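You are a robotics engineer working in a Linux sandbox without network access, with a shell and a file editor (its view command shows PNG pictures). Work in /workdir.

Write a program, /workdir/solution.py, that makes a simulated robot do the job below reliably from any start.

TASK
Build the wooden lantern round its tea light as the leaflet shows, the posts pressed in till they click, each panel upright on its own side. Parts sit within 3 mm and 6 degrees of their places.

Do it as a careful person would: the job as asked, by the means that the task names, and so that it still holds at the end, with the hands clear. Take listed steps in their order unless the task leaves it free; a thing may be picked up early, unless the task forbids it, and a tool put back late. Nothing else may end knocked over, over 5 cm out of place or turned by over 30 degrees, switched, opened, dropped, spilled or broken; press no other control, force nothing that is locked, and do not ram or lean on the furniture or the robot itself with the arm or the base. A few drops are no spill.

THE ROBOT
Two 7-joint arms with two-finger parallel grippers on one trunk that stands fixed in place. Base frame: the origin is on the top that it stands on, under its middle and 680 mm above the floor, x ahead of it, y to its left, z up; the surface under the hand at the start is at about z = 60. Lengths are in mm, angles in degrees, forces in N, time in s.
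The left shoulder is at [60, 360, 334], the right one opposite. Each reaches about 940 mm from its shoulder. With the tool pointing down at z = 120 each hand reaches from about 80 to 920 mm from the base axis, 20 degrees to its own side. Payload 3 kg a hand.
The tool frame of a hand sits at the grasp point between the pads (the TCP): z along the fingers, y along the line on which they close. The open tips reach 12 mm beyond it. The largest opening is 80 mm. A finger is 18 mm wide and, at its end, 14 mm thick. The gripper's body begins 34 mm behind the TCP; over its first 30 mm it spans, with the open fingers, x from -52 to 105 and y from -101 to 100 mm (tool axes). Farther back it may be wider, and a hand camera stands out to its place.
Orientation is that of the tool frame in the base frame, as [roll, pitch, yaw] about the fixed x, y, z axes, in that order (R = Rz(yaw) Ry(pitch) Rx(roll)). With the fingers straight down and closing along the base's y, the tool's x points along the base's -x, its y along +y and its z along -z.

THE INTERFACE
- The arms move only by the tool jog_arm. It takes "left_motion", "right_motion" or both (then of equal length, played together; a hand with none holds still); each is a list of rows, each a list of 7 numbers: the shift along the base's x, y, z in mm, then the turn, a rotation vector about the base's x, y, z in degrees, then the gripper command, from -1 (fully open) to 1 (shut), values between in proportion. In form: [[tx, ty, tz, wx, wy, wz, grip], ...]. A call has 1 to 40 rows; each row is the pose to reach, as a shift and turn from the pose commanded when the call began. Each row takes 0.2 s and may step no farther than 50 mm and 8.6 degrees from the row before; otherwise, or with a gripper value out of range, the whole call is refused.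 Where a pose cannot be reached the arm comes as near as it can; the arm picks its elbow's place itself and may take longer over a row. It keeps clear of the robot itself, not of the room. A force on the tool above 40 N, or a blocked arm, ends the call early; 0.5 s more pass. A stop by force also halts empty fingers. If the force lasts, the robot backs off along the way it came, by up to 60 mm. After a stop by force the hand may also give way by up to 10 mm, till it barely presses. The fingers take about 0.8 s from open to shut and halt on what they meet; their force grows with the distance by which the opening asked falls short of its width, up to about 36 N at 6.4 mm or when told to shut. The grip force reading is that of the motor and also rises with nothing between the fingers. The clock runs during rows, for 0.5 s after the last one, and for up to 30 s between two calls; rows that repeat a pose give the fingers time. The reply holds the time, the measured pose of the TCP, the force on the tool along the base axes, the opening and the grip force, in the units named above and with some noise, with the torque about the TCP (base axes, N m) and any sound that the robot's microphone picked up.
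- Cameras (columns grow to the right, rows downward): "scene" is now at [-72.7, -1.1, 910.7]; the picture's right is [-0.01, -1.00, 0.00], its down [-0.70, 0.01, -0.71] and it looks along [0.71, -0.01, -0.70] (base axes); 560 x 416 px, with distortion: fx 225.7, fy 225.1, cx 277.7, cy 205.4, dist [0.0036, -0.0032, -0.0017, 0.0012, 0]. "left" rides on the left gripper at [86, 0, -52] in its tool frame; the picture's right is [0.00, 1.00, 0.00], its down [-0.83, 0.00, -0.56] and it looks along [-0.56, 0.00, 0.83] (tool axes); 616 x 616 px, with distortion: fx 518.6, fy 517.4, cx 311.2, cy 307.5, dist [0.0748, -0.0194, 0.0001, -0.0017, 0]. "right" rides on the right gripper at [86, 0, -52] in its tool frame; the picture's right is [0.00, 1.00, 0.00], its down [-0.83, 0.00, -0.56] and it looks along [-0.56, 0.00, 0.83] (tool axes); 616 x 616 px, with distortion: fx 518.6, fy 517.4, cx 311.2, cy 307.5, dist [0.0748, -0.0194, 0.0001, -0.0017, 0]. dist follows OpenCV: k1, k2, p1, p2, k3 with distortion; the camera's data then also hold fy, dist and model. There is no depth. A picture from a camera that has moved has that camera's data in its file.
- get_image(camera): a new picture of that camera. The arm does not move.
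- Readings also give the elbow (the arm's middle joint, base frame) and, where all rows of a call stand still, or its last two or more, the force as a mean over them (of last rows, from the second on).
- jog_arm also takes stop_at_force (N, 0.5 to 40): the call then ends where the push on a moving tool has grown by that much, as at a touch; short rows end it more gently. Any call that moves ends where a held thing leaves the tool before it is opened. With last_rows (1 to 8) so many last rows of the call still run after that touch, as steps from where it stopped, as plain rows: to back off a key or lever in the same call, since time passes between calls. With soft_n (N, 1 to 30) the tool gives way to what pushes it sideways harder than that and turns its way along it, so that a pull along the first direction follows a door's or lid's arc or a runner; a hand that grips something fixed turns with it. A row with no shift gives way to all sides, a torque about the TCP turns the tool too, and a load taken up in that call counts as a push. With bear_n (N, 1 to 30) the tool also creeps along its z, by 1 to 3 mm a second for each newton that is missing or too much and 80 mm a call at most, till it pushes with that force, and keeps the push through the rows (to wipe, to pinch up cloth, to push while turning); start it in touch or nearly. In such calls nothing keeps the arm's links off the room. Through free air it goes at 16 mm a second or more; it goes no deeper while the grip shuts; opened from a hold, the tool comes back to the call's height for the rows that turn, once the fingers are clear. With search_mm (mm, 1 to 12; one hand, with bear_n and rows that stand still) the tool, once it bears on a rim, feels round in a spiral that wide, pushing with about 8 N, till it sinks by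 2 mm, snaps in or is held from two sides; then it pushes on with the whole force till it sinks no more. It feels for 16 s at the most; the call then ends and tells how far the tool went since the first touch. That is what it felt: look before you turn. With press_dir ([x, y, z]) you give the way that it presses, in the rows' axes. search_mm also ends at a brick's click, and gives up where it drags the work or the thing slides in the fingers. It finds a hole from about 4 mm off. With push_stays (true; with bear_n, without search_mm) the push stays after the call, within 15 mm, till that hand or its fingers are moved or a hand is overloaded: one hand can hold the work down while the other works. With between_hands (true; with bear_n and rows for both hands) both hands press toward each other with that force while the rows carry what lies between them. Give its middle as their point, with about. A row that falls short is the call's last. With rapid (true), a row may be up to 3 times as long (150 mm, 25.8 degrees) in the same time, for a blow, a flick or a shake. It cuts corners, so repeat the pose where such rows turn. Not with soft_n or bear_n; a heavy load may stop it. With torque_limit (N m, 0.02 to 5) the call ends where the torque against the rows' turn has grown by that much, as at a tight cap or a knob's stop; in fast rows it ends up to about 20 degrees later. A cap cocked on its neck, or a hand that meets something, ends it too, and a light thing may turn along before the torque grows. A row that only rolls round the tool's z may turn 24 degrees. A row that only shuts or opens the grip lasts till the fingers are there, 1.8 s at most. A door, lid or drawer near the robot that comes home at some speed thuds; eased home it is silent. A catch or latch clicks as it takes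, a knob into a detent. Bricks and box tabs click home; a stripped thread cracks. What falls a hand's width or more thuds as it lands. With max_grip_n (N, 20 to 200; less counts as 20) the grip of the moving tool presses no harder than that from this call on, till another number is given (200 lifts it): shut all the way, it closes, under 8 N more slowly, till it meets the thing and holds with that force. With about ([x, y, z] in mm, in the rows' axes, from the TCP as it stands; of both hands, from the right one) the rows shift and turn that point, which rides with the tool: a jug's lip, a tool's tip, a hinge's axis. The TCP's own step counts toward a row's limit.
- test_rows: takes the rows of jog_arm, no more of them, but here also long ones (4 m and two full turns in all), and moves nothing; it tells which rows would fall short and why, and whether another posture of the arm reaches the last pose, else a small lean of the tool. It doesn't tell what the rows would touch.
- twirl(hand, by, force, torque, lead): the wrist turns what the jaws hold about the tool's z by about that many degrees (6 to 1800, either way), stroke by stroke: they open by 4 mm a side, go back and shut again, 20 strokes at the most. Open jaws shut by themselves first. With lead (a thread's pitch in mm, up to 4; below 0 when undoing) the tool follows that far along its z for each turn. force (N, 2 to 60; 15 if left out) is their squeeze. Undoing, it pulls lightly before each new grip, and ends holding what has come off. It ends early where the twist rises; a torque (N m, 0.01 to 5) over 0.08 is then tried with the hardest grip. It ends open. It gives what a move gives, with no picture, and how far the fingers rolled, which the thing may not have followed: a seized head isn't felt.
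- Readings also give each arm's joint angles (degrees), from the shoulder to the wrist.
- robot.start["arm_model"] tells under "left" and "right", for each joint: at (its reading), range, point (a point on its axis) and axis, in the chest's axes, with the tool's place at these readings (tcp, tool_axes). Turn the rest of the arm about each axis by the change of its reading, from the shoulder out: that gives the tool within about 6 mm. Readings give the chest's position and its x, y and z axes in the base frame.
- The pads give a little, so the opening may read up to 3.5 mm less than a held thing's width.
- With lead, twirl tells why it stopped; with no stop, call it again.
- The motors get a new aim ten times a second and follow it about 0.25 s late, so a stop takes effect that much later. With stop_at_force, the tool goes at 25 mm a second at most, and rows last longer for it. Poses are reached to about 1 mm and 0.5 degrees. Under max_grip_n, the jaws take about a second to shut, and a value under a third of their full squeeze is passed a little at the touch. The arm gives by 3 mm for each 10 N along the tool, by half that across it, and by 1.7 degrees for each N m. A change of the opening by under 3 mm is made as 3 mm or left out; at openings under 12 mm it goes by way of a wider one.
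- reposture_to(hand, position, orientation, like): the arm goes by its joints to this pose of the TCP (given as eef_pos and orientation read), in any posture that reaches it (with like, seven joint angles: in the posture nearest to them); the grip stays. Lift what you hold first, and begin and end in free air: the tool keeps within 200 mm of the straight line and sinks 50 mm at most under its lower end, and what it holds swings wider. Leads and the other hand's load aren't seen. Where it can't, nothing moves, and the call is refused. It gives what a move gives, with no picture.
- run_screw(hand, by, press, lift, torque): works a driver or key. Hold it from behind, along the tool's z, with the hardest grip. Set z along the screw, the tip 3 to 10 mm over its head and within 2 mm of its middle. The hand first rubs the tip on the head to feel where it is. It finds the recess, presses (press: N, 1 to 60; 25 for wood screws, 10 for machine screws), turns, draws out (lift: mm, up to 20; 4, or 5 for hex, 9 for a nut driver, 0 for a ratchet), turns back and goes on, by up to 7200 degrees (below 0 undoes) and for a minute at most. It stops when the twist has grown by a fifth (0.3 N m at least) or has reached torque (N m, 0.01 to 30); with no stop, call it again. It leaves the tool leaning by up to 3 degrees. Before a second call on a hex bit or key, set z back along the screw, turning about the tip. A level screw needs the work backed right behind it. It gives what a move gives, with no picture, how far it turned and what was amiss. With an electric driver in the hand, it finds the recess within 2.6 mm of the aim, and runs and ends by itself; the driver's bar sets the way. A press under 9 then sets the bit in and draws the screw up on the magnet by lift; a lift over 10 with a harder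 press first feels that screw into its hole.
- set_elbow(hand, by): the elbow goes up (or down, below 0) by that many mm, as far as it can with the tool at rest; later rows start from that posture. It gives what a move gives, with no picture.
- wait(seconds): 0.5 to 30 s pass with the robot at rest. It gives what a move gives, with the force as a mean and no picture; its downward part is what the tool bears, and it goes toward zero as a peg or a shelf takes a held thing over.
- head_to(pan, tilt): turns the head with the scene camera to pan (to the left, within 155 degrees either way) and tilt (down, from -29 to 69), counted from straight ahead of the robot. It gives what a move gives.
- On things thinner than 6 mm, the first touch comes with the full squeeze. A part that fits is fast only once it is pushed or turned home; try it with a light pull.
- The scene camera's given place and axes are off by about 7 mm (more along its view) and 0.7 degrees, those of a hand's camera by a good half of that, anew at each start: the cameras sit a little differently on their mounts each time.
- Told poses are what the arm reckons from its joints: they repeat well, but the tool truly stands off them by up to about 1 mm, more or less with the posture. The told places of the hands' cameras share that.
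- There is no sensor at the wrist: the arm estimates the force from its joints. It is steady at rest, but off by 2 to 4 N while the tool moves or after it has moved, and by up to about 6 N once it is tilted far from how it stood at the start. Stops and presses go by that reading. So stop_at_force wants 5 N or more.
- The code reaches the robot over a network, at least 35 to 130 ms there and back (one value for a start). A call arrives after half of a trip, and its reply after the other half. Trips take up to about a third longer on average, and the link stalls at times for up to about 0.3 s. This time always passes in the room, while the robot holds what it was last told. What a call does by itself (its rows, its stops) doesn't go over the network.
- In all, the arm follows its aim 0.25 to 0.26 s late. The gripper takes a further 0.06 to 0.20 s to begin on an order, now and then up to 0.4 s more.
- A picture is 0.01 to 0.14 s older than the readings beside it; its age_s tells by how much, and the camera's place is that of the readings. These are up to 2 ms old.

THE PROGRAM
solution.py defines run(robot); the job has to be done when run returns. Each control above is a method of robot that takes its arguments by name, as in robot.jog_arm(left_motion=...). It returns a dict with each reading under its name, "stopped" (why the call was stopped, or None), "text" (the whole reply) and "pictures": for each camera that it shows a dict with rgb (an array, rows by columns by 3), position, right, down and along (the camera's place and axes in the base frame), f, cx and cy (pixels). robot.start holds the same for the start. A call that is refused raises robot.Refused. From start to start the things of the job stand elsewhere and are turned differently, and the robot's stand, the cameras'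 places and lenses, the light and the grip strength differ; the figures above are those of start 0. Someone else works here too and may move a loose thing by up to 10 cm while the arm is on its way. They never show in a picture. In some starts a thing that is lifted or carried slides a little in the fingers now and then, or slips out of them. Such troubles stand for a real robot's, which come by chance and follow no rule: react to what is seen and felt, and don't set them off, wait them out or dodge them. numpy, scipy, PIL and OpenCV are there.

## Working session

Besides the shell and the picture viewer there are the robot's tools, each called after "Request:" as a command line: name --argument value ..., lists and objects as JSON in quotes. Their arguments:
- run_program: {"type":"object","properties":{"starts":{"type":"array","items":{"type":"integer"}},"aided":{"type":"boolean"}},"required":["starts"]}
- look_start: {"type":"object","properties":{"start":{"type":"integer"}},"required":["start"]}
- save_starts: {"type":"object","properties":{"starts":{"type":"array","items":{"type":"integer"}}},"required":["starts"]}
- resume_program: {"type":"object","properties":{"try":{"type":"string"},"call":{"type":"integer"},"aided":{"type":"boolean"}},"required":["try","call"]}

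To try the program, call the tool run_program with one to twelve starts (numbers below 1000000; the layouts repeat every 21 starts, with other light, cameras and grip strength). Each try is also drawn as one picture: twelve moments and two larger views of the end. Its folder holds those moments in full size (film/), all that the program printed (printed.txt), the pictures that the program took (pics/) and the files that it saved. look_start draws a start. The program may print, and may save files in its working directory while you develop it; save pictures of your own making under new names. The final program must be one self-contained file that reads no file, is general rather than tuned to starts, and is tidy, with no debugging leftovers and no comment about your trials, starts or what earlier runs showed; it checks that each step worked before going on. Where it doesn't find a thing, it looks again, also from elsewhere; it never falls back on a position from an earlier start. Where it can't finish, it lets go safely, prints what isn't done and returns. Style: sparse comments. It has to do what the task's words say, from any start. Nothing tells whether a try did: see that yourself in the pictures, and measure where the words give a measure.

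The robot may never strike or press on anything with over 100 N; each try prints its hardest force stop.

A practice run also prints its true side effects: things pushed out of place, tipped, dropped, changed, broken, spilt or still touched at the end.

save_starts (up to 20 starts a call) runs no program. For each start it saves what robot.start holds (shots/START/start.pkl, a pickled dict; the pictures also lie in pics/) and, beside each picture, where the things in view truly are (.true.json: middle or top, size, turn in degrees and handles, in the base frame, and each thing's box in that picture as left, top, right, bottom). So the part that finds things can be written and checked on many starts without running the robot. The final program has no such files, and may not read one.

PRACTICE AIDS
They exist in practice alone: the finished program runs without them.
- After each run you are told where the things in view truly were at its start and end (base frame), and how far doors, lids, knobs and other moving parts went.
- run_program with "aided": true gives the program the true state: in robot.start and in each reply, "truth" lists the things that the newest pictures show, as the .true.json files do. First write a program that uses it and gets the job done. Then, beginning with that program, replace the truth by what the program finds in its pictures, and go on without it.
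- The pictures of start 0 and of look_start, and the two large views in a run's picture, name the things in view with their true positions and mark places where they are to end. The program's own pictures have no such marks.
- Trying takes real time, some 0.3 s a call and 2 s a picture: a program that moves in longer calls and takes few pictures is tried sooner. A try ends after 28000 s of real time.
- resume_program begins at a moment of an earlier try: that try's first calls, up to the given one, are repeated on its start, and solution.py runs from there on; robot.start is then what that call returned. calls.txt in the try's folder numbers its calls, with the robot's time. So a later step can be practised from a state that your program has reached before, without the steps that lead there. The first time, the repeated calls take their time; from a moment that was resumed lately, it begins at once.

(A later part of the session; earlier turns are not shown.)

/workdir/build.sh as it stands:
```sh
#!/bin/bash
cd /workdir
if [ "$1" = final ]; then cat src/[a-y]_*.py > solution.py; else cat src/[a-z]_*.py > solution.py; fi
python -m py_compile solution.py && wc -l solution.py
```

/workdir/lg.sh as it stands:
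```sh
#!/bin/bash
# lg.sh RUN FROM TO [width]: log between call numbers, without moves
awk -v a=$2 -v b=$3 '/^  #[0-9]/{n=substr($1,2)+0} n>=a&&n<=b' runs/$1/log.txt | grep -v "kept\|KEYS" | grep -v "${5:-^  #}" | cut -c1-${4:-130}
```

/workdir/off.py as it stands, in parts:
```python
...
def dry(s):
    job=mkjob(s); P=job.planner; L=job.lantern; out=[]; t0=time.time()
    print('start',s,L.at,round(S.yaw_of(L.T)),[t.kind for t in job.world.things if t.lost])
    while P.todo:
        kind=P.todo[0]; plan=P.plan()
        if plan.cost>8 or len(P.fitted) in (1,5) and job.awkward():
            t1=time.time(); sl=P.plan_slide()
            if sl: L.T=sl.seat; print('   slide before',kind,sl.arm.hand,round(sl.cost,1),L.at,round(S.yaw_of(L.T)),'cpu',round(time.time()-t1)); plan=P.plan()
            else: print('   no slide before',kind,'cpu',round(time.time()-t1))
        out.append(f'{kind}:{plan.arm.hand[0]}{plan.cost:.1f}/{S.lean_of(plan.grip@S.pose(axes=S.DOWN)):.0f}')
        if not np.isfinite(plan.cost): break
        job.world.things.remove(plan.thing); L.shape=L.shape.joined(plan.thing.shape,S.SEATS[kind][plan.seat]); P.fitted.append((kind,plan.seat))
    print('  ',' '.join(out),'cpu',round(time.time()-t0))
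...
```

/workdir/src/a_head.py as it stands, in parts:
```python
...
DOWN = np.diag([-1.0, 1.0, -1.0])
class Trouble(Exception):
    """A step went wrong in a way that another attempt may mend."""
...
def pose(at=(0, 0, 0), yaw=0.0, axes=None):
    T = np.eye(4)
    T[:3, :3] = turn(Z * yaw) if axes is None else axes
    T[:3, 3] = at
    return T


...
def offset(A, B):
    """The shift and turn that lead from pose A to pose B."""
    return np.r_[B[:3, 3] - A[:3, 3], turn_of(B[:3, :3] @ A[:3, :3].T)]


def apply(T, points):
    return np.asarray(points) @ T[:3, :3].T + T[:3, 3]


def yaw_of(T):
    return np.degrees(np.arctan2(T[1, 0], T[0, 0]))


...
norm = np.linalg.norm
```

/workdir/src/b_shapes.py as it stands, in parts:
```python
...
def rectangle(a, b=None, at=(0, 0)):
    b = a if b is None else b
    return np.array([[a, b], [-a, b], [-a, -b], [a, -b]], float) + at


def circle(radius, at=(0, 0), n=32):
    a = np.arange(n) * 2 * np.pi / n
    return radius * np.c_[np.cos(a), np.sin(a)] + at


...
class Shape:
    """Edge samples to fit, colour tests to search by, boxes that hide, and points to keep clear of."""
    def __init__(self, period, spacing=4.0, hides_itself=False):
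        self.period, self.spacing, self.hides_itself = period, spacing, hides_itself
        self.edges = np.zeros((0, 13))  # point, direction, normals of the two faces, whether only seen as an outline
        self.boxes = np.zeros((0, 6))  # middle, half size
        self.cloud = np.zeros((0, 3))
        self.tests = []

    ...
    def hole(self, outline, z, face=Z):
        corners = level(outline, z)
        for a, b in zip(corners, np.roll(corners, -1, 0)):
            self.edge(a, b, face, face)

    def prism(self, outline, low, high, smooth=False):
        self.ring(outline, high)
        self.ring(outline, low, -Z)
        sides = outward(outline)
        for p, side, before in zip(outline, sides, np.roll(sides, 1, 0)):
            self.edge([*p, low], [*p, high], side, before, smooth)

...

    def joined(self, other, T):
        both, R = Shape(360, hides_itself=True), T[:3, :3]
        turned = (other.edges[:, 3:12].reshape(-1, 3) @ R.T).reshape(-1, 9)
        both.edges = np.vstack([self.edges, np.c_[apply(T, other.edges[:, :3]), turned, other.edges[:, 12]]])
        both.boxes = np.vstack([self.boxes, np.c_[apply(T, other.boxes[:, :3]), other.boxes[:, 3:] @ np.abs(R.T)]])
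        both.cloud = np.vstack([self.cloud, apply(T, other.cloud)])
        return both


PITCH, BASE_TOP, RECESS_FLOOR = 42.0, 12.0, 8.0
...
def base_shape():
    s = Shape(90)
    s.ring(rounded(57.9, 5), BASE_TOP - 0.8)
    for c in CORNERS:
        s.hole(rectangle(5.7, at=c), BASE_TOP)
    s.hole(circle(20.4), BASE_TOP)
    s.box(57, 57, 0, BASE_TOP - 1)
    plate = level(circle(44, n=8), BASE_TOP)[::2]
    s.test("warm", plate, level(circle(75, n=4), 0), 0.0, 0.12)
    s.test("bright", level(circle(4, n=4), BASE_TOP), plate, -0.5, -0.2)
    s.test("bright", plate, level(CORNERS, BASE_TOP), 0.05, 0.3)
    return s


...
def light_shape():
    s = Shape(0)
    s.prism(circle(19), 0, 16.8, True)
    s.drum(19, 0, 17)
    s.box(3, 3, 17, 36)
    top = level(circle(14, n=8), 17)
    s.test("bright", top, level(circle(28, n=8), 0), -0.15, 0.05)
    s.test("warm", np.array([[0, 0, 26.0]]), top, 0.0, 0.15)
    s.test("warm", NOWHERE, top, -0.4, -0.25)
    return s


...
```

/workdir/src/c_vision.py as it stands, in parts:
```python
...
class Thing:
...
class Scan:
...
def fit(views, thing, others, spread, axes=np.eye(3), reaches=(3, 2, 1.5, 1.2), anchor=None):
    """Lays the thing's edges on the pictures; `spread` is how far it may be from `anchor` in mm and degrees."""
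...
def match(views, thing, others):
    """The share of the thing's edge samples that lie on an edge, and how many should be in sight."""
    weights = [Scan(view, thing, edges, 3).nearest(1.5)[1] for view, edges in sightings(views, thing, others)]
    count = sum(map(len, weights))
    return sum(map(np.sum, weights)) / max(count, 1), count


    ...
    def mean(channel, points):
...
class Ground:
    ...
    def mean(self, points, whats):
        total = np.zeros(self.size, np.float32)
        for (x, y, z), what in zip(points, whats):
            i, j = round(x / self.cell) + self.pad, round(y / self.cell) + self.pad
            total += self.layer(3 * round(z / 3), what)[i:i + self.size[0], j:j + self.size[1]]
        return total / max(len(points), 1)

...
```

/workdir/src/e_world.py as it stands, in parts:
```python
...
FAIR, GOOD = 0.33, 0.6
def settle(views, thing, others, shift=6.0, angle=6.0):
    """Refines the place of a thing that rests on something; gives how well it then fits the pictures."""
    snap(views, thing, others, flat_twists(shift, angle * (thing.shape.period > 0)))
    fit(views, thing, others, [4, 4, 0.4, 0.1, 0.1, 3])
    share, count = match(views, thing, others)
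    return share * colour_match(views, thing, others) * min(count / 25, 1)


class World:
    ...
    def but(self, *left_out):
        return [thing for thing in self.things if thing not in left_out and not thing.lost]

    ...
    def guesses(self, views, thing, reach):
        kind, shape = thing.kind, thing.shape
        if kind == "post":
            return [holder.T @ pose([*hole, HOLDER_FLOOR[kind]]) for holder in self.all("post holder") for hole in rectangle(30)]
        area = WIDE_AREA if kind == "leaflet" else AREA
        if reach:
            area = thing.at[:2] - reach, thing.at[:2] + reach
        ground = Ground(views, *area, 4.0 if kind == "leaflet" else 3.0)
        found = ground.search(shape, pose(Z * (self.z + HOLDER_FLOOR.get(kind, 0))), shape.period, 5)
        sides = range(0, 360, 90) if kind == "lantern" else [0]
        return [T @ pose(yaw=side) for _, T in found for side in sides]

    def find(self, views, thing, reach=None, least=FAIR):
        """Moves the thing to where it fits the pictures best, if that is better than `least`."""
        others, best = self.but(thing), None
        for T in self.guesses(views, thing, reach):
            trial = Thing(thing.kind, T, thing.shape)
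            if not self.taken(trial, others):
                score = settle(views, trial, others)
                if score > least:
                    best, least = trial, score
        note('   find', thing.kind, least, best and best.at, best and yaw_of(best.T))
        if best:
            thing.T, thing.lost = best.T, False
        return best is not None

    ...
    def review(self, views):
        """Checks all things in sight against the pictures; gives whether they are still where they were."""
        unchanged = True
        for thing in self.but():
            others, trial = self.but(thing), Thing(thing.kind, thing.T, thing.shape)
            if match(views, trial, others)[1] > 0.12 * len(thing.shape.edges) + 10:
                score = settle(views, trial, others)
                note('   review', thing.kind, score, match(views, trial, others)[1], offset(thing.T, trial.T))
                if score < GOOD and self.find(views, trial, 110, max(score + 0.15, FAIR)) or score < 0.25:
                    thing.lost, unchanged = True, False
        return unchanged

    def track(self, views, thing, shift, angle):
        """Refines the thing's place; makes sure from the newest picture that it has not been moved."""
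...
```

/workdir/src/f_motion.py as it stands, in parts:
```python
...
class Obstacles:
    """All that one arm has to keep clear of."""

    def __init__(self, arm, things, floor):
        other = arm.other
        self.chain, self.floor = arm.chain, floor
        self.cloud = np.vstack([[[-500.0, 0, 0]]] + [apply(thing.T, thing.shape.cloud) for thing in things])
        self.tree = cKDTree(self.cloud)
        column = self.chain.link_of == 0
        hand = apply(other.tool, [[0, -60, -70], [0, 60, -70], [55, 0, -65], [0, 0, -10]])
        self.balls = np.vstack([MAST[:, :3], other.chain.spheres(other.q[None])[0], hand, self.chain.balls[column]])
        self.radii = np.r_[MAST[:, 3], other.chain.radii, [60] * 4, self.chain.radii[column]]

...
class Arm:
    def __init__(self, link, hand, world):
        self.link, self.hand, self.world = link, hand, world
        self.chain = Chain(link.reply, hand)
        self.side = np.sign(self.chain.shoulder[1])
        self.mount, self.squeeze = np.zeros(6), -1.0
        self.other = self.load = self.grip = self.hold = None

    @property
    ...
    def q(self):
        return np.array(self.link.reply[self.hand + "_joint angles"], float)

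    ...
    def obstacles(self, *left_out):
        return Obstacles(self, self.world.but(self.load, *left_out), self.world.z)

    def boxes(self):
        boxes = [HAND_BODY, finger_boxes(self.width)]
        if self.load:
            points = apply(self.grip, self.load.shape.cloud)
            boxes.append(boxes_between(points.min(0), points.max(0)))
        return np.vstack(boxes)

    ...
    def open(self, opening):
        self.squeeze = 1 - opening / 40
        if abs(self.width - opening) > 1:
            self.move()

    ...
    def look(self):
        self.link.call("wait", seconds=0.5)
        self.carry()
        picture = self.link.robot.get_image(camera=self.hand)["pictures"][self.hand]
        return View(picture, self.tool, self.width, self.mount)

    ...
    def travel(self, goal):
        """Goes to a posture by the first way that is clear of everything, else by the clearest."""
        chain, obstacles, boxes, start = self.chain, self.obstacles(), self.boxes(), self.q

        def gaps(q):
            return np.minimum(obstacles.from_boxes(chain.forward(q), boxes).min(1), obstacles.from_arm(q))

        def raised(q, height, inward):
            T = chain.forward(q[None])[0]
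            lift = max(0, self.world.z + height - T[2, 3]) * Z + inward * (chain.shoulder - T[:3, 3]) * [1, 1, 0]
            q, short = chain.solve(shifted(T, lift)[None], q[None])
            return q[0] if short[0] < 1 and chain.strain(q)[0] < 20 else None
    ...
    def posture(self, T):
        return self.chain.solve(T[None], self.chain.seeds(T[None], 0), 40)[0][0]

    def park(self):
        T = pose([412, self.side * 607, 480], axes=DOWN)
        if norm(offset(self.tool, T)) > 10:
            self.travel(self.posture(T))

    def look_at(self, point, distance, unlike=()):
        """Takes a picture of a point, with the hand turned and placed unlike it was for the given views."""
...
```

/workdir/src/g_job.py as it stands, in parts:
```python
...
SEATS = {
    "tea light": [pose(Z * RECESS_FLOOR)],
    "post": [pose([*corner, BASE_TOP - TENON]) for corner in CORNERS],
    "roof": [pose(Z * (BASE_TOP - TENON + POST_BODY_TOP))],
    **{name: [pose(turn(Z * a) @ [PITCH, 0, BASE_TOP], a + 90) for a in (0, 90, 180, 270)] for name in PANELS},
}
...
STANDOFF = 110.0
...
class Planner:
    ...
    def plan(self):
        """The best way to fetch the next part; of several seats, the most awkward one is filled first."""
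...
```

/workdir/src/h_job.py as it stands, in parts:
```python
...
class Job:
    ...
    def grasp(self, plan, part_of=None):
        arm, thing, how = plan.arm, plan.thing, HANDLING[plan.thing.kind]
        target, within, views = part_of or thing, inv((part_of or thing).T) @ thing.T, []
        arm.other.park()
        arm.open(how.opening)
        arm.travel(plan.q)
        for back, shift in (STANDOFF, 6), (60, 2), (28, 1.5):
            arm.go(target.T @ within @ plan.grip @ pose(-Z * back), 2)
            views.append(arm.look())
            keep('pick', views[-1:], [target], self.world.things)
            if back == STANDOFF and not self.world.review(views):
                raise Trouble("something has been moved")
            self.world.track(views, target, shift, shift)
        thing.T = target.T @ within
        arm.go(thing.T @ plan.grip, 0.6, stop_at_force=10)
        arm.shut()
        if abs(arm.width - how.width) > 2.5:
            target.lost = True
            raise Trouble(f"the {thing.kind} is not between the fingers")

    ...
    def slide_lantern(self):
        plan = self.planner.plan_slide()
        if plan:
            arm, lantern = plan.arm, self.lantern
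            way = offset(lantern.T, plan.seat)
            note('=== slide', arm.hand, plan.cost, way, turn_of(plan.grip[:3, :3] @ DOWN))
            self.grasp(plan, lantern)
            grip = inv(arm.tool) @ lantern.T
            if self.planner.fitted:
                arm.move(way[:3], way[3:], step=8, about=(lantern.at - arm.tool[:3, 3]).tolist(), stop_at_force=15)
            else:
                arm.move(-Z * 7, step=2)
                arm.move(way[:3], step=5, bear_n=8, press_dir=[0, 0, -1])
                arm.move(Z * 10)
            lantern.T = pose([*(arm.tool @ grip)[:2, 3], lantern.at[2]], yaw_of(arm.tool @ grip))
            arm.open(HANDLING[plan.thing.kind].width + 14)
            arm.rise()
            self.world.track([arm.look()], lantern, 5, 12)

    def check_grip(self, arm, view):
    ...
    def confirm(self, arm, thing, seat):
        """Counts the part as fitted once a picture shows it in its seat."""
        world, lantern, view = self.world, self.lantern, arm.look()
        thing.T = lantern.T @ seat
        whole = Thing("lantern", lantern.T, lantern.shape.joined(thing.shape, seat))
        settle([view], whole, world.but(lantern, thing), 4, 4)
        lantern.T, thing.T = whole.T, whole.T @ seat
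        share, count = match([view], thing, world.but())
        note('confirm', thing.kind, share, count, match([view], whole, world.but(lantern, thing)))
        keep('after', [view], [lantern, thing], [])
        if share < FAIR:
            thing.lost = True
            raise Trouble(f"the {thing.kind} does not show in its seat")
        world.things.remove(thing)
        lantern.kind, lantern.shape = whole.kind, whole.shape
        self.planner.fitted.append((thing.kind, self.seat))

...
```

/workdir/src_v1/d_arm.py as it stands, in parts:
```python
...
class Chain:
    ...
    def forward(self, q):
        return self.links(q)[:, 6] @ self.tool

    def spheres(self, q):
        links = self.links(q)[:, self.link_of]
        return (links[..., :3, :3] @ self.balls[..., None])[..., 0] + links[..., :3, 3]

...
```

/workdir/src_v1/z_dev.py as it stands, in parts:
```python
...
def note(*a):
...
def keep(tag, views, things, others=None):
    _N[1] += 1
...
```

```bash
cd /workdir && ./lg.sh 013_start10 92 116 170 "XXXX" | head -60; grep -n "kept" runs/013_start10/log.txt | tail -8
```

```text
  #93 t174.0 jog r [ 0.    0.   31.86  0.    0.    0.   -0.4 ] -> [ 580.1 -365.9  152.6] F [-2.  -0.1  1.1] w 55.90 0.20  
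  #94 t177.0 rep r [ 412.   -607.    479.98] -> [ 412.1 -607.5  480.8] F [-1.4  0.9  1.3] w 55.90 0.00 1.50 
  #95 t179.7 rep l [271.02 162.47 307.17] -> [270.9 161.9 307.5] F [ 1.7 -0.7 -1.2] w 60.00 0.00 1.20 
      TRUE panel holder 371 138 11 -84 0
  #98 t182.9 rep l [230.55 121.99 307.17] -> [230.7 121.6 306.9] F [ 1.5  0.6 -1.2] w 60.00 0.10 0.80 
  #101 t187.2 rep l [228.16  43.32 286.1 ] -> [228.5  43.4 286.3] F [-0.8  0.8  0. ] w 60.00 0.10 0.30 
   review panel holder 0.80 337 [ 0.79  0.1  -0.45 -0.02 -0.01  0.04]
   review base 0.72 125 [ 0.28 -0.24  0.06  0.   -0.01 -0.12]
   review heart 0.76 223 [ 0.65 -0.21  0.05 -0.01  0.   -0.15]
   review post 0.84 403 [ 0.74  0.02  0.39 -0.02 -0.06  0.19]
   review post 0.74 393 [ 0.96 -0.14  0.28 -0.03 -0.07  0.12]
   review post 0.81 404 [ 0.59 -0.39  0.36 -0.05  0.05  0.31]
   review post 0.76 404 [ 0.72 -0.57  0.65 -0.08  0.01  1.14]
   find post holder 0.67 [231.2  162.36  -1.49] 86.98
   find panel holder 0.33 None None
   find star 0.87 [365.88 189.91   2.66] 95.76
sites ((365.00, -82.00, 43, 28.37), (350.00, -97.00, 43, 28.98), (350.00, -67.00, 43, 29.14), (320.00, -97.00, 43, 29.36), (335.00, -82.00, 43, 29.46), (335.00, -52.00, 4
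=== slide left 0.23 [165.    15.     0.     0.02  -0.05   0.  ] [0. 0. 0.]
  #104 t202.6 jog l [0. 0. 0. 0. 0. 0. 1.] -> [228.7  43.6 286.1] F [-0.8  0.7  0.1] w 0.00 27.80  
  #105 t206.7 rep l [ 227.35 -125.79  137.32] -> [ 227.  -125.6  137. ] F [-1.4  0.9 -0.4] w 0.00 27.80 0.40 
      TRUE panel holder 410 -278 11 -91 0
   review base 0.79 132 [ 0.62  0.46  0.84  0.03 -0.04 -0.01]
   review roof 0.87 119 [ 0.71 -0.47  0.68 -0.19 -0.01 -0.3 ]
track base 0.79 132 [ 0.62  0.46  0.84  0.03 -0.04 -0.01] [200.44 -96.22  -0.32] 43.21
  #108 t209.0 jog l [  0.86   0.1  -48.74   0.16   0.15  -0.09   1.  ] -> [ 228.1 -125.7   88.6] F [ 0.8 -0.5 -0.3] w 0.00 27.20  
track base 0.84 140 [-0.19 -0.03  0.2  -0.01 -0.04  0.05] [200.25 -96.25  -0.12] 43.26
  #111 t211.3 jog l [ -0.36   0.1  -32.32  -0.06  -0.09  -0.04   1.  ] -> [ 228.4 -125.6   56.7] F [ 0.4  1.  -0.8] w 0.00 27.90  
      TRUE lantern base 220 -41 6 -46 0
track base 0.03 135 [-0.02  0.01  0.01 -0.   -0.03  0.  ] [200.23 -96.24  -0.11] 43.26
!!! TROUBLE the base is not where it was
  #114 t213.6 jog l [0.   0.   0.   0.   0.   0.   0.65] -> [ 228.3 -125.3   56.3] F [ 0.6  0.5 -0.3] w 14.00 0.10  
  #115 t214.9 jog l [ 0.    0.   93.58  0.    0.    0.    0.65] -> [ 227.1 -125.   150.4] F [ 0.3 -0.1 -1.6] w 14.00 0.10  
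  #116 t217.4 rep l [541.35 205.01 318.26] -> [541.5 205.8 318.3] F [-0.1 -1.3 -0.5] w 14.00 0.10 2.00 
186:   kept k007_round
189:   kept k008_pick
219:   kept k009_round
225:   kept k010_pick
230:   kept k011_pick
234:   kept k012_pick
254:   kept k013_round
259:   kept k014_pick
```

```bash
cd /workdir && for r in 013_start1 013_start10 013_start15 013_start7 013_start0 013_start20; do echo == $r; grep -n "TRUE lantern base\|TRUE.*roof\|TRUE.*holder" runs/$r/log.txt | cut -c1-70 | head -14; done
```

```text
== 013_start1
3:      TRUE lantern base 176 -39 6 126 0
9:      TRUE lantern roof 228 -218 17 -103 0
47:      TRUE panel holder 394 128 11 -74 0
48:      TRUE panel holder 452 -237 11 -95 0
49:      TRUE post holder 216 143 11 -68 0
314:      TRUE lantern base 367 -76 6 122 0
356:      TRUE lantern base 321 -49 6 126 0
== 013_start10
3:      TRUE lantern base 200 -96 6 -47 0
9:      TRUE lantern roof 274 -354 17 67 0
47:      TRUE panel holder 371 138 11 -84 0
48:      TRUE panel holder 410 -278 11 -91 0
49:      TRUE post holder 231 162 11 -93 0
206:      TRUE panel holder 371 138 11 -84 0
224:      TRUE panel holder 410 -278 11 -91 0
233:      TRUE lantern base 220 -41 6 -46 0
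== 013_start15
3:      TRUE lantern base 859 -31 66 79 0
9:      TRUE lantern roof 814 223 77 179 0
14:      TRUE panel holder 633 131 71 95 0
15:      TRUE panel holder 656 -172 71 105 0
28:      TRUE panel holder 656 -172 71 105 0
30:      TRUE post holder 813 -203 71 91 0
166:      TRUE lantern base 858 -27 66 79 0
187:      TRUE lantern base 858 -26 66 79 0
189:      TRUE lantern base 858 -27 66 79 0
193:      TRUE lantern base 859 -26 66 79 0
196:      TRUE lantern base 755 -26 66 78 0
199:      TRUE lantern base 755 -28 66 78 0
235:      TRUE panel holder 633 131 71 95 0
276:      TRUE lantern base 755 -29 66 77 0
== 013_start7
3:      TRUE lantern base 242 -59 6 45 0
9:      TRUE lantern roof 250 -256 17 -43 0
47:      TRUE panel holder 416 121 11 -67 0
48:      TRUE panel holder 413 -276 11 -111 0
49:      TRUE post holder 260 171 11 -91 0
145:      TRUE lantern base 241 -59 6 45 0
== 013_start0
3:      TRUE lantern base 876 58 66 86 0
9:      TRUE lantern roof 841 255 77 -40 0
16:      TRUE panel holder 617 205 71 96 0
28:      TRUE panel holder 644 -209 71 111 0
30:      TRUE post holder 806 -218 71 93 0
176:      TRUE lantern base 876 59 66 86 0
179:      TRUE lantern base 727 103 66 97 0
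203:      TRUE lantern base 742 0 66 100 0
== 013_start20
3:      TRUE lantern base 851 -40 66 44 0
9:      TRUE lantern roof 831 254 77 157 0
16:      TRUE panel holder 625 267 71 101 0
27:      TRUE panel holder 603 -138 71 89 0
29:      TRUE post holder 755 -207 71 86 0
111:      TRUE lantern base 658 35 66 44 0
113:      TRUE lantern base 656 35 66 44 0
```

```bash
cd /workdir && sed -n '290,365p' runs/013_start1/log.txt | grep -v "kept\|review\|find" | cut -c1-150
```

```text
sites ((386.00, -84.00, 36, 126.31), (341.00, -39.00, 36, 126.38), (371.00, -69.00, 36, 126.43), (356.00, -54.00, 36, 126.46), (311.00, -39.00, 36, 12
=== slide right 2.43 [210.   -45.     0.     0.02   0.07   0.  ] [-7.85  7.85 89.75]
  #156 t240.0 jog r [0. 0. 0. 0. 0. 0. 1.] -> [ 305.1 -142.3  290.2] F [ 1.  -0.3 -0.1] w 0.00 24.20  
  #157 t242.8 rep r [218.1  -26.46 137.44] -> [218.2 -26.8 137.7] F [-0.3  0.   0.6] w 0.00 24.30 2.70 
track base 0.82 192 [ 0.42 -0.38 -0.15  0.01  0.01 -0.15] [176.12 -39.27   0.41] 35.54
  #160 t245.2 jog r [ -1.    -8.65 -49.66   0.14   0.21  -0.11   1.  ] -> [217.3 -35.4  87.6] F [ 0.3 -0.8  1.3] w 0.00 23.80  
track base 0.78 162 [-0.18  0.15 -0.2   0.08  0.03 -0.1 ] [175.95 -39.12   0.21] 35.44
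  #163 t247.3 jog r [ -1.03  -5.43 -31.5   -0.09  -0.41  -0.19   1.  ] -> [216.1 -40.4  56.1] F [-0.1 -0.8  0.2] w 0.00 23.60  
track base 0.74 126 [ 0.01 -0.    0.03  0.08 -0.01  0.03] [175.96 -39.12   0.24] 35.47
  #166 t250.2 jog r [ -0.62  -5.32 -27.45  -0.11   0.2   -0.27   1.  ] -> [216.2 -45.9  28.9] F [0.1 0.3 0.9] w 0.00 24.30  
  #167 t251.0 jog r [-0.82  0.08 -0.15 -0.03  0.09  0.25  1.  ] -> [214.9 -46.1  29. ] F [-0.1  0.   1.6] w 0.00 24.20  
  #168 t251.7 jog r [ 0.48  0.28 -0.26 -0.03  0.09  0.25  1.  ] -> [215.  -46.   27.6] F [-0.4  0.4  1.3] w 0.00 24.00  
  #169 t252.8 jog r [0. 0. 0. 0. 0. 0. 1.] -> [215.1 -45.9  27.7] F [-0.7  0.5  0.9] w 0.00 23.60  
  #170 t254.2 jog r [-0. -0. -7.  0.  0.  0.  1.] -> [215.  -46.   25.6] F [ 0.1 -4.8 12.8] w 0.00 23.80  
  #171 t262.7 jog r [210. -45.   0.   0.   0.   0.   1.] -> [425.5 -90.3  25.6] F [-3.7  0.8  5.4] w 0.00 24.10  
      TRUE lantern base 367 -76 6 122 0
      TRUE battery tea light 366 -75 25 0 0
      TRUE leaflet 544 600 133 -90 0
  #172 t263.5 jog r [ 0.  0. 10.  0.  0.  0.  1.] -> [425.4 -91.1  32.9] F [ 0.8 -2.   0.4] w 0.00 23.70  
  #173 t264.4 jog r [0.   0.   0.   0.   0.   0.   0.65] -> [425.7 -90.1  32.7] F [ 0.6 -1.4 -0.6] w 14.10 0.10  
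  #174 t266.0 jog r [  0.     0.   119.1    0.     0.     0.     0.65] -> [425.2 -90.5 152.8] F [ 0.2 -0.8 -0.4] w 14.10 0.00  
track base 0.09 196 [-4.96 -1.45 -0.25 -0.01 -0.    5.37] [381.29 -85.82  -0.02] 40.84
!!! TROUBLE the base is not where it was
  #177 t268.8 rep r [361.05 -50.76 307.46] -> [361.7 -50.5 307.4] F [ 0.6 -0.7  0.1] w 14.10 0.00 0.60 
  #180 t272.0 rep r [416.34 -65.58 307.46] -> [416.6 -65.5 307.2] F [ 0.4 -0.6 -0.1] w 14.10 0.00 0.80 
  #183 t275.3 rep r [ 401.53 -120.87  307.46] -> [ 402.3 -121.7  307.6] F [-0.9 -0.2 -0.7] w 14.10 0.00 0.50 
sites ((307.00, -46.00, 32, 111.38), (337.00, -46.00, 32, 111.94), (322.00, -61.00, 32, 113.45), (307.00, -76.00, 32, 114.77), (352.00, -61.00, 32, 11
=== slide right 1.36 [-60.  30.   0.   0.   0.   0.] [ 0. 10.  0.]
  #186 t293.0 jog r [0. 0. 0. 0. 0. 0. 1.] -> [ 402.1 -121.3  307.5] F [-1.  -0.1 -0.6] w 0.00 24.10  
  #187 t295.7 rep r [380.96 -18.08 135.83] -> [381.1 -17.6 135.6] F [ 1.6 -0.5  1.8] w 0.00 24.80 1.50 
track base 0.76 153 [ 0.01  0.29  0.88 -0.01  0.06  0.06] [367.32 -75.3   -0.11] 31.71
  #190 t298.0 jog r [ -2.1   -8.51 -48.05  -0.06  -0.13   0.14   1.  ] -> [379.1 -26.9  87.6] F [ 1.4 -0.5  0.6] w 0.00 24.10  
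track base 0.71 155 [-0.09 -0.23  0.16 -0.03  0.11  0.12] [367.23 -75.53   0.05] 31.83
  #193 t300.1 jog r [ -1.48  -5.01 -31.73   0.1    0.34   0.19   1.  ] -> [377.6 -31.7  55.9] F [0.4 0.6 0.1] w 0.00 24.50  
track base 0.58 114 [ 0.04  0.02 -0.04  0.02  0.05 -0.  ] [367.27 -75.52   0.02] 31.82
  #196 t303.2 jog r [ -1.1   -4.66 -27.63   0.03   0.    -0.34   1.  ] -> [376.7 -36.6  28.4] F [ 1.7 -0.8  0.8] w 0.00 24.20  
  #197 t304.4 jog r [0. 0. 0. 0. 0. 0. 1.] -> [376.6 -36.6  28.5] F [ 1.5 -0.9  0.5] w 0.00 24.70  
  #198 t305.7 jog r [-0. -0. -7.  0.  0.  0.  1.] -> [376.8 -36.4  25.9] F [-1.8 -4.2 11.9] w 0.00 24.50  
  #199 t309.0 jog r [-60.  30.   0.   0.   0.   0.   1.] -> [316.9  -5.4  25.7] F [ 1.8 -1.5  9.6] w 0.00 23.80  
      TRUE lantern base 321 -49 6 126 0
      TRUE battery tea light 320 -49 25 4 0
  #200 t309.8 jog r [ 0.  0. 10.  0.  0.  0.  1.] -> [316.9  -6.3  33. ] F [-0.3 -1.4  0. ] w 0.00 24.00  
      TRUE battery tea light 320 -49 25 5 0
  #201 t310.7 jog r [0.   0.   0.   0.   0.   0.   0.65] -> [315.8  -6.6  33. ] F [-0.1 -1.4  0.1] w 14.10 0.00  
  #202 t312.4 jog r [  0.     0.   118.78   0.     0.     0.     0.65] -> [316.4  -6.4 152. ] F [ 0.2 -1.2  0. ] w 14.10 0.10  
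track base 0.30 186 [ 6.33  4.67  0.13  0.   -0.02  4.9 ] [313.9  -40.55   0.14] 36.72
!!! TROUBLE the base is not where it was
  #205 t315.2 rep r [293.66  -5.5  307.46] -> [293.8  -5.8 307.4] F [ 0.3 -0.8  1.3] w 14.10 0.10 2.20 
      TRUE leaflet 544 600 133 -90 0
```

```bash
cd /workdir && python - <<'E'
import re
def sub(f,a,b,n=1):
    s=open(f).read(); assert s.count(a)>=1,(f,a); 
    assert n!=1 or s.count(a)==1,(f,a,s.count(a))
    open(f,'w').write(s.replace(a,b))
# shapes
sub('src/b_shapes.py','s.hole(rectangle(5.7, at=c), BASE_TOP)','s.hole(rectangle(5.9, at=c), BASE_TOP)')
sub('src/b_shapes.py','s.hole(circle(20.4), BASE_TOP)','s.hole(circle(20.5), BASE_TOP)')
sub('src/b_shapes.py','s.prism(circle(19), 0, 16.8, True)','s.prism(circle(19), 0, 16.2, True)')
# planning with the other arm parked
sub('src/f_motion.py','''    def __init__(self, arm, things, floor):
        other = arm.other
        self.chain, self.floor = arm.chain, floor
''','''    def __init__(self, arm, things, other_q):
        other = arm.other.chain
        self.chain, self.floor = arm.chain, arm.world.z
''')
sub('src/f_motion.py','hand = apply(other.tool, [[0,','hand = apply(other.forward(other_q[None])[0], [[0,')
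sub('src/f_motion.py','other.chain.spheres(other.q[None])[0]','other.spheres(other_q[None])[0]')
sub('src/f_motion.py','MAST[:, 3], other.chain.radii,','MAST[:, 3], other.radii,')
sub('src/f_motion.py','''        return Obstacles(self, self.world.but(self.load, *left_out), self.world.z)
''','''        """What will be in the way once the other arm is parked."""
        return Obstacles(self, self.world.but(self.load, *left_out), self.other.home)
''')
sub('src/f_motion.py','''        chain, obstacles, boxes, start = self.chain, self.obstacles(), self.boxes(), self.q
''','''        chain, boxes, start = self.chain, self.boxes(), self.q
        obstacles = Obstacles(self, self.world.but(self.load), self.other.q)
''')
sub('src/f_motion.py','''        self.other = self.load = self.grip = self.hold = None
''','''        self.home = self.posture(pose([412, self.side * 607, 480], axes=DOWN))
        self.other = self.load = self.grip = self.hold = None
''')
sub('src/f_motion.py','''        T = pose([412, self.side * 607, 480], axes=DOWN)
        if norm(offset(self.tool, T)) > 10:
            self.travel(self.posture(T))
''','''        if np.abs(self.q - self.home).max() > 8:
            self.travel(self.home)
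''')
# review
sub('src/e_world.py','''        """Checks all things in sight against the pictures; gives whether they are still where they were."""
        unchanged = True
        for thing in self.but():
            others, trial = self.but(thing), Thing(thing.kind, thing.T, thing.shape)
            if match(views, trial, others)[1] > 0.12 * len(thing.shape.edges) + 10:
                score = settle(views, trial, others)
                note('   review', thing.kind, score, match(views, trial, others)[1], offset(thing.T, trial.T))
                if score < GOOD and self.find(views, trial, 110, max(score + 0.15, FAIR)) or score < 0.25:
                    thing.lost, unchanged = True, False
        return unchanged
''','''        """Follows the things in plain sight that fit the pictures clearly better somewhere else."""
        for thing in self.but():
            others, trial = self.but(thing), Thing(thing.kind, thing.T, thing.shape)
            if match(views, trial, others)[1] > 0.2 * len(thing.shape.edges) + 20:
                score = settle(views, trial, others)
                note('   review', thing.kind, score, match(views, trial, others)[1], offset(thing.T, trial.T))
                if score < FAIR:
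                    self.find(views, thing, 110, max(score + 0.25, 0.5))
''')
sub('src/h_job.py','''            if back == STANDOFF and not self.world.review(views):
                raise Trouble("something has been moved")
''','')
sub('src/h_job.py','''            self.world.track([arm.look()], lantern, 5, 12)
''','''            views = [arm.look()]
            lantern.lost = not self.world.find(views, lantern, 45, 0.5)
            self.world.track(views, lantern, 2, 2)
''')
sub('src/h_job.py','''        world, lantern, view = self.world, self.lantern, arm.look()
        thing.T = lantern.T @ seat
        whole = Thing("lantern", lantern.T, lantern.shape.joined(thing.shape, seat))
        settle([view], whole, world.but(lantern, thing), 4, 4)
        lantern.T, thing.T = whole.T, whole.T @ seat
        share, count = match([view], thing, world.but())
        note('confirm', thing.kind, share, count, match([view], whole, world.but(lantern, thing)))
        keep('after', [view], [lantern, thing], [])
        if share < FAIR:
            thing.lost = True
            raise Trouble(f"the {thing.kind} does not show in its seat")
        world.things.remove(thing)
        lantern.kind, lantern.shape = whole.kind, whole.shape
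''','''        world, lantern, views = self.world, self.lantern, [arm.look()]
        while True:
            thing.T = lantern.T @ seat
            settle(views, lantern, world.but(lantern), 4, 4)
            thing.T = lantern.T @ seat
            fit(views, thing, world.but(), [1, 1, 0.3, 0.3, 0.3, 0.5])
            share, count = match(views, thing, world.but())
            note('confirm', thing.kind, share, count, offset(lantern.T @ seat, thing.T), match(views, lantern, world.but(lantern)))
            keep('after', views[-1:], [lantern, thing], [])
            if share > GOOD and count > 15 or len(views) > 2:
                break
            views.append(arm.look_at(apply(thing.T, thing.shape.cloud.mean(0)), 260, views))
        if share < 0.45 or norm(offset(lantern.T @ seat, thing.T)[:3]) > 3:
            thing.lost = True
            raise Trouble(f"the {thing.kind} does not show in its seat")
        world.things.remove(thing)
        lantern.kind, lantern.shape = "lantern", lantern.shape.joined(thing.shape, seat, thing.kind != "tea light")
''')
sub('src/b_shapes.py','''    def joined(self, other, T):
        both, R = Shape(360, hides_itself=True), T[:3, :3]
        turned = (other.edges[:, 3:12].reshape(-1, 3) @ R.T).reshape(-1, 9)
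        both.edges = np.vstack([self.edges, np.c_[apply(T, other.edges[:, :3]), turned, other.edges[:, 12]]])
''','''    def joined(self, other, T, rigidly):
        both, R = Shape(360, hides_itself=True), T[:3, :3]
        turned = (other.edges[:, 3:12].reshape(-1, 3) @ R.T).reshape(-1, 9)
        edges = np.c_[apply(T, other.edges[:, :3]), turned, other.edges[:, 12]]
        both.edges = np.vstack([self.edges, edges]) if rigidly else self.edges
''')
sub('off.py','S.SEATS[kind][plan.seat]); P','S.SEATS[kind][plan.seat],kind!="tea light"); P')
E
grep -n "def find" -A14 src/e_world.py | head -5; ./build.sh
```

```text
31:    def find_table(self, views):
32-        ground, heights = Ground(views, *AREA, 5.0), np.arange(-90, 181, 15.0)
33-        scores = [sum(score for kind in ("base", "roof")
34-                      for score, _ in ground.search(SHAPES[kind], pose(Z * z), 90, 1)) for z in heights]
35-        self.z = heights[np.argmax(gaussian_filter1d(scores, 0.7))]
1609 solution.py
```

```bash
cd /workdir && python - <<'E'
def sub(f,a,b):
    s=open(f).read(); assert s.count(a)==1,(f,a,s.count(a))
    open(f,'w').write(s.replace(a,b))
sub('src/e_world.py','''        sides = range(0, 360, 90) if kind == "lantern" else [0]
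        return [T @ pose(yaw=side) for _, T in found for side in sides]
''','''        if kind == "lantern":
            return [T @ pose(yaw=90 * round((yaw_of(thing.T) - yaw_of(T)) / 90) + side)
                    for _, T in found[:3] for side in (0, 90, -90, 180)]
        return [T for _, T in found]
''')
sub('src/e_world.py','best, least = trial, score\n','best, least = trial, score + 0.02\n')
E
./build.sh; cat > ed.py <<'E'
def sub(f,a,b):
    f='src/'+f; s=open(f).read(); assert s.count(a)==1,(f,a,s.count(a))
    open(f,'w').write(s.replace(a,b))
E
```

```text
1611 solution.py
```

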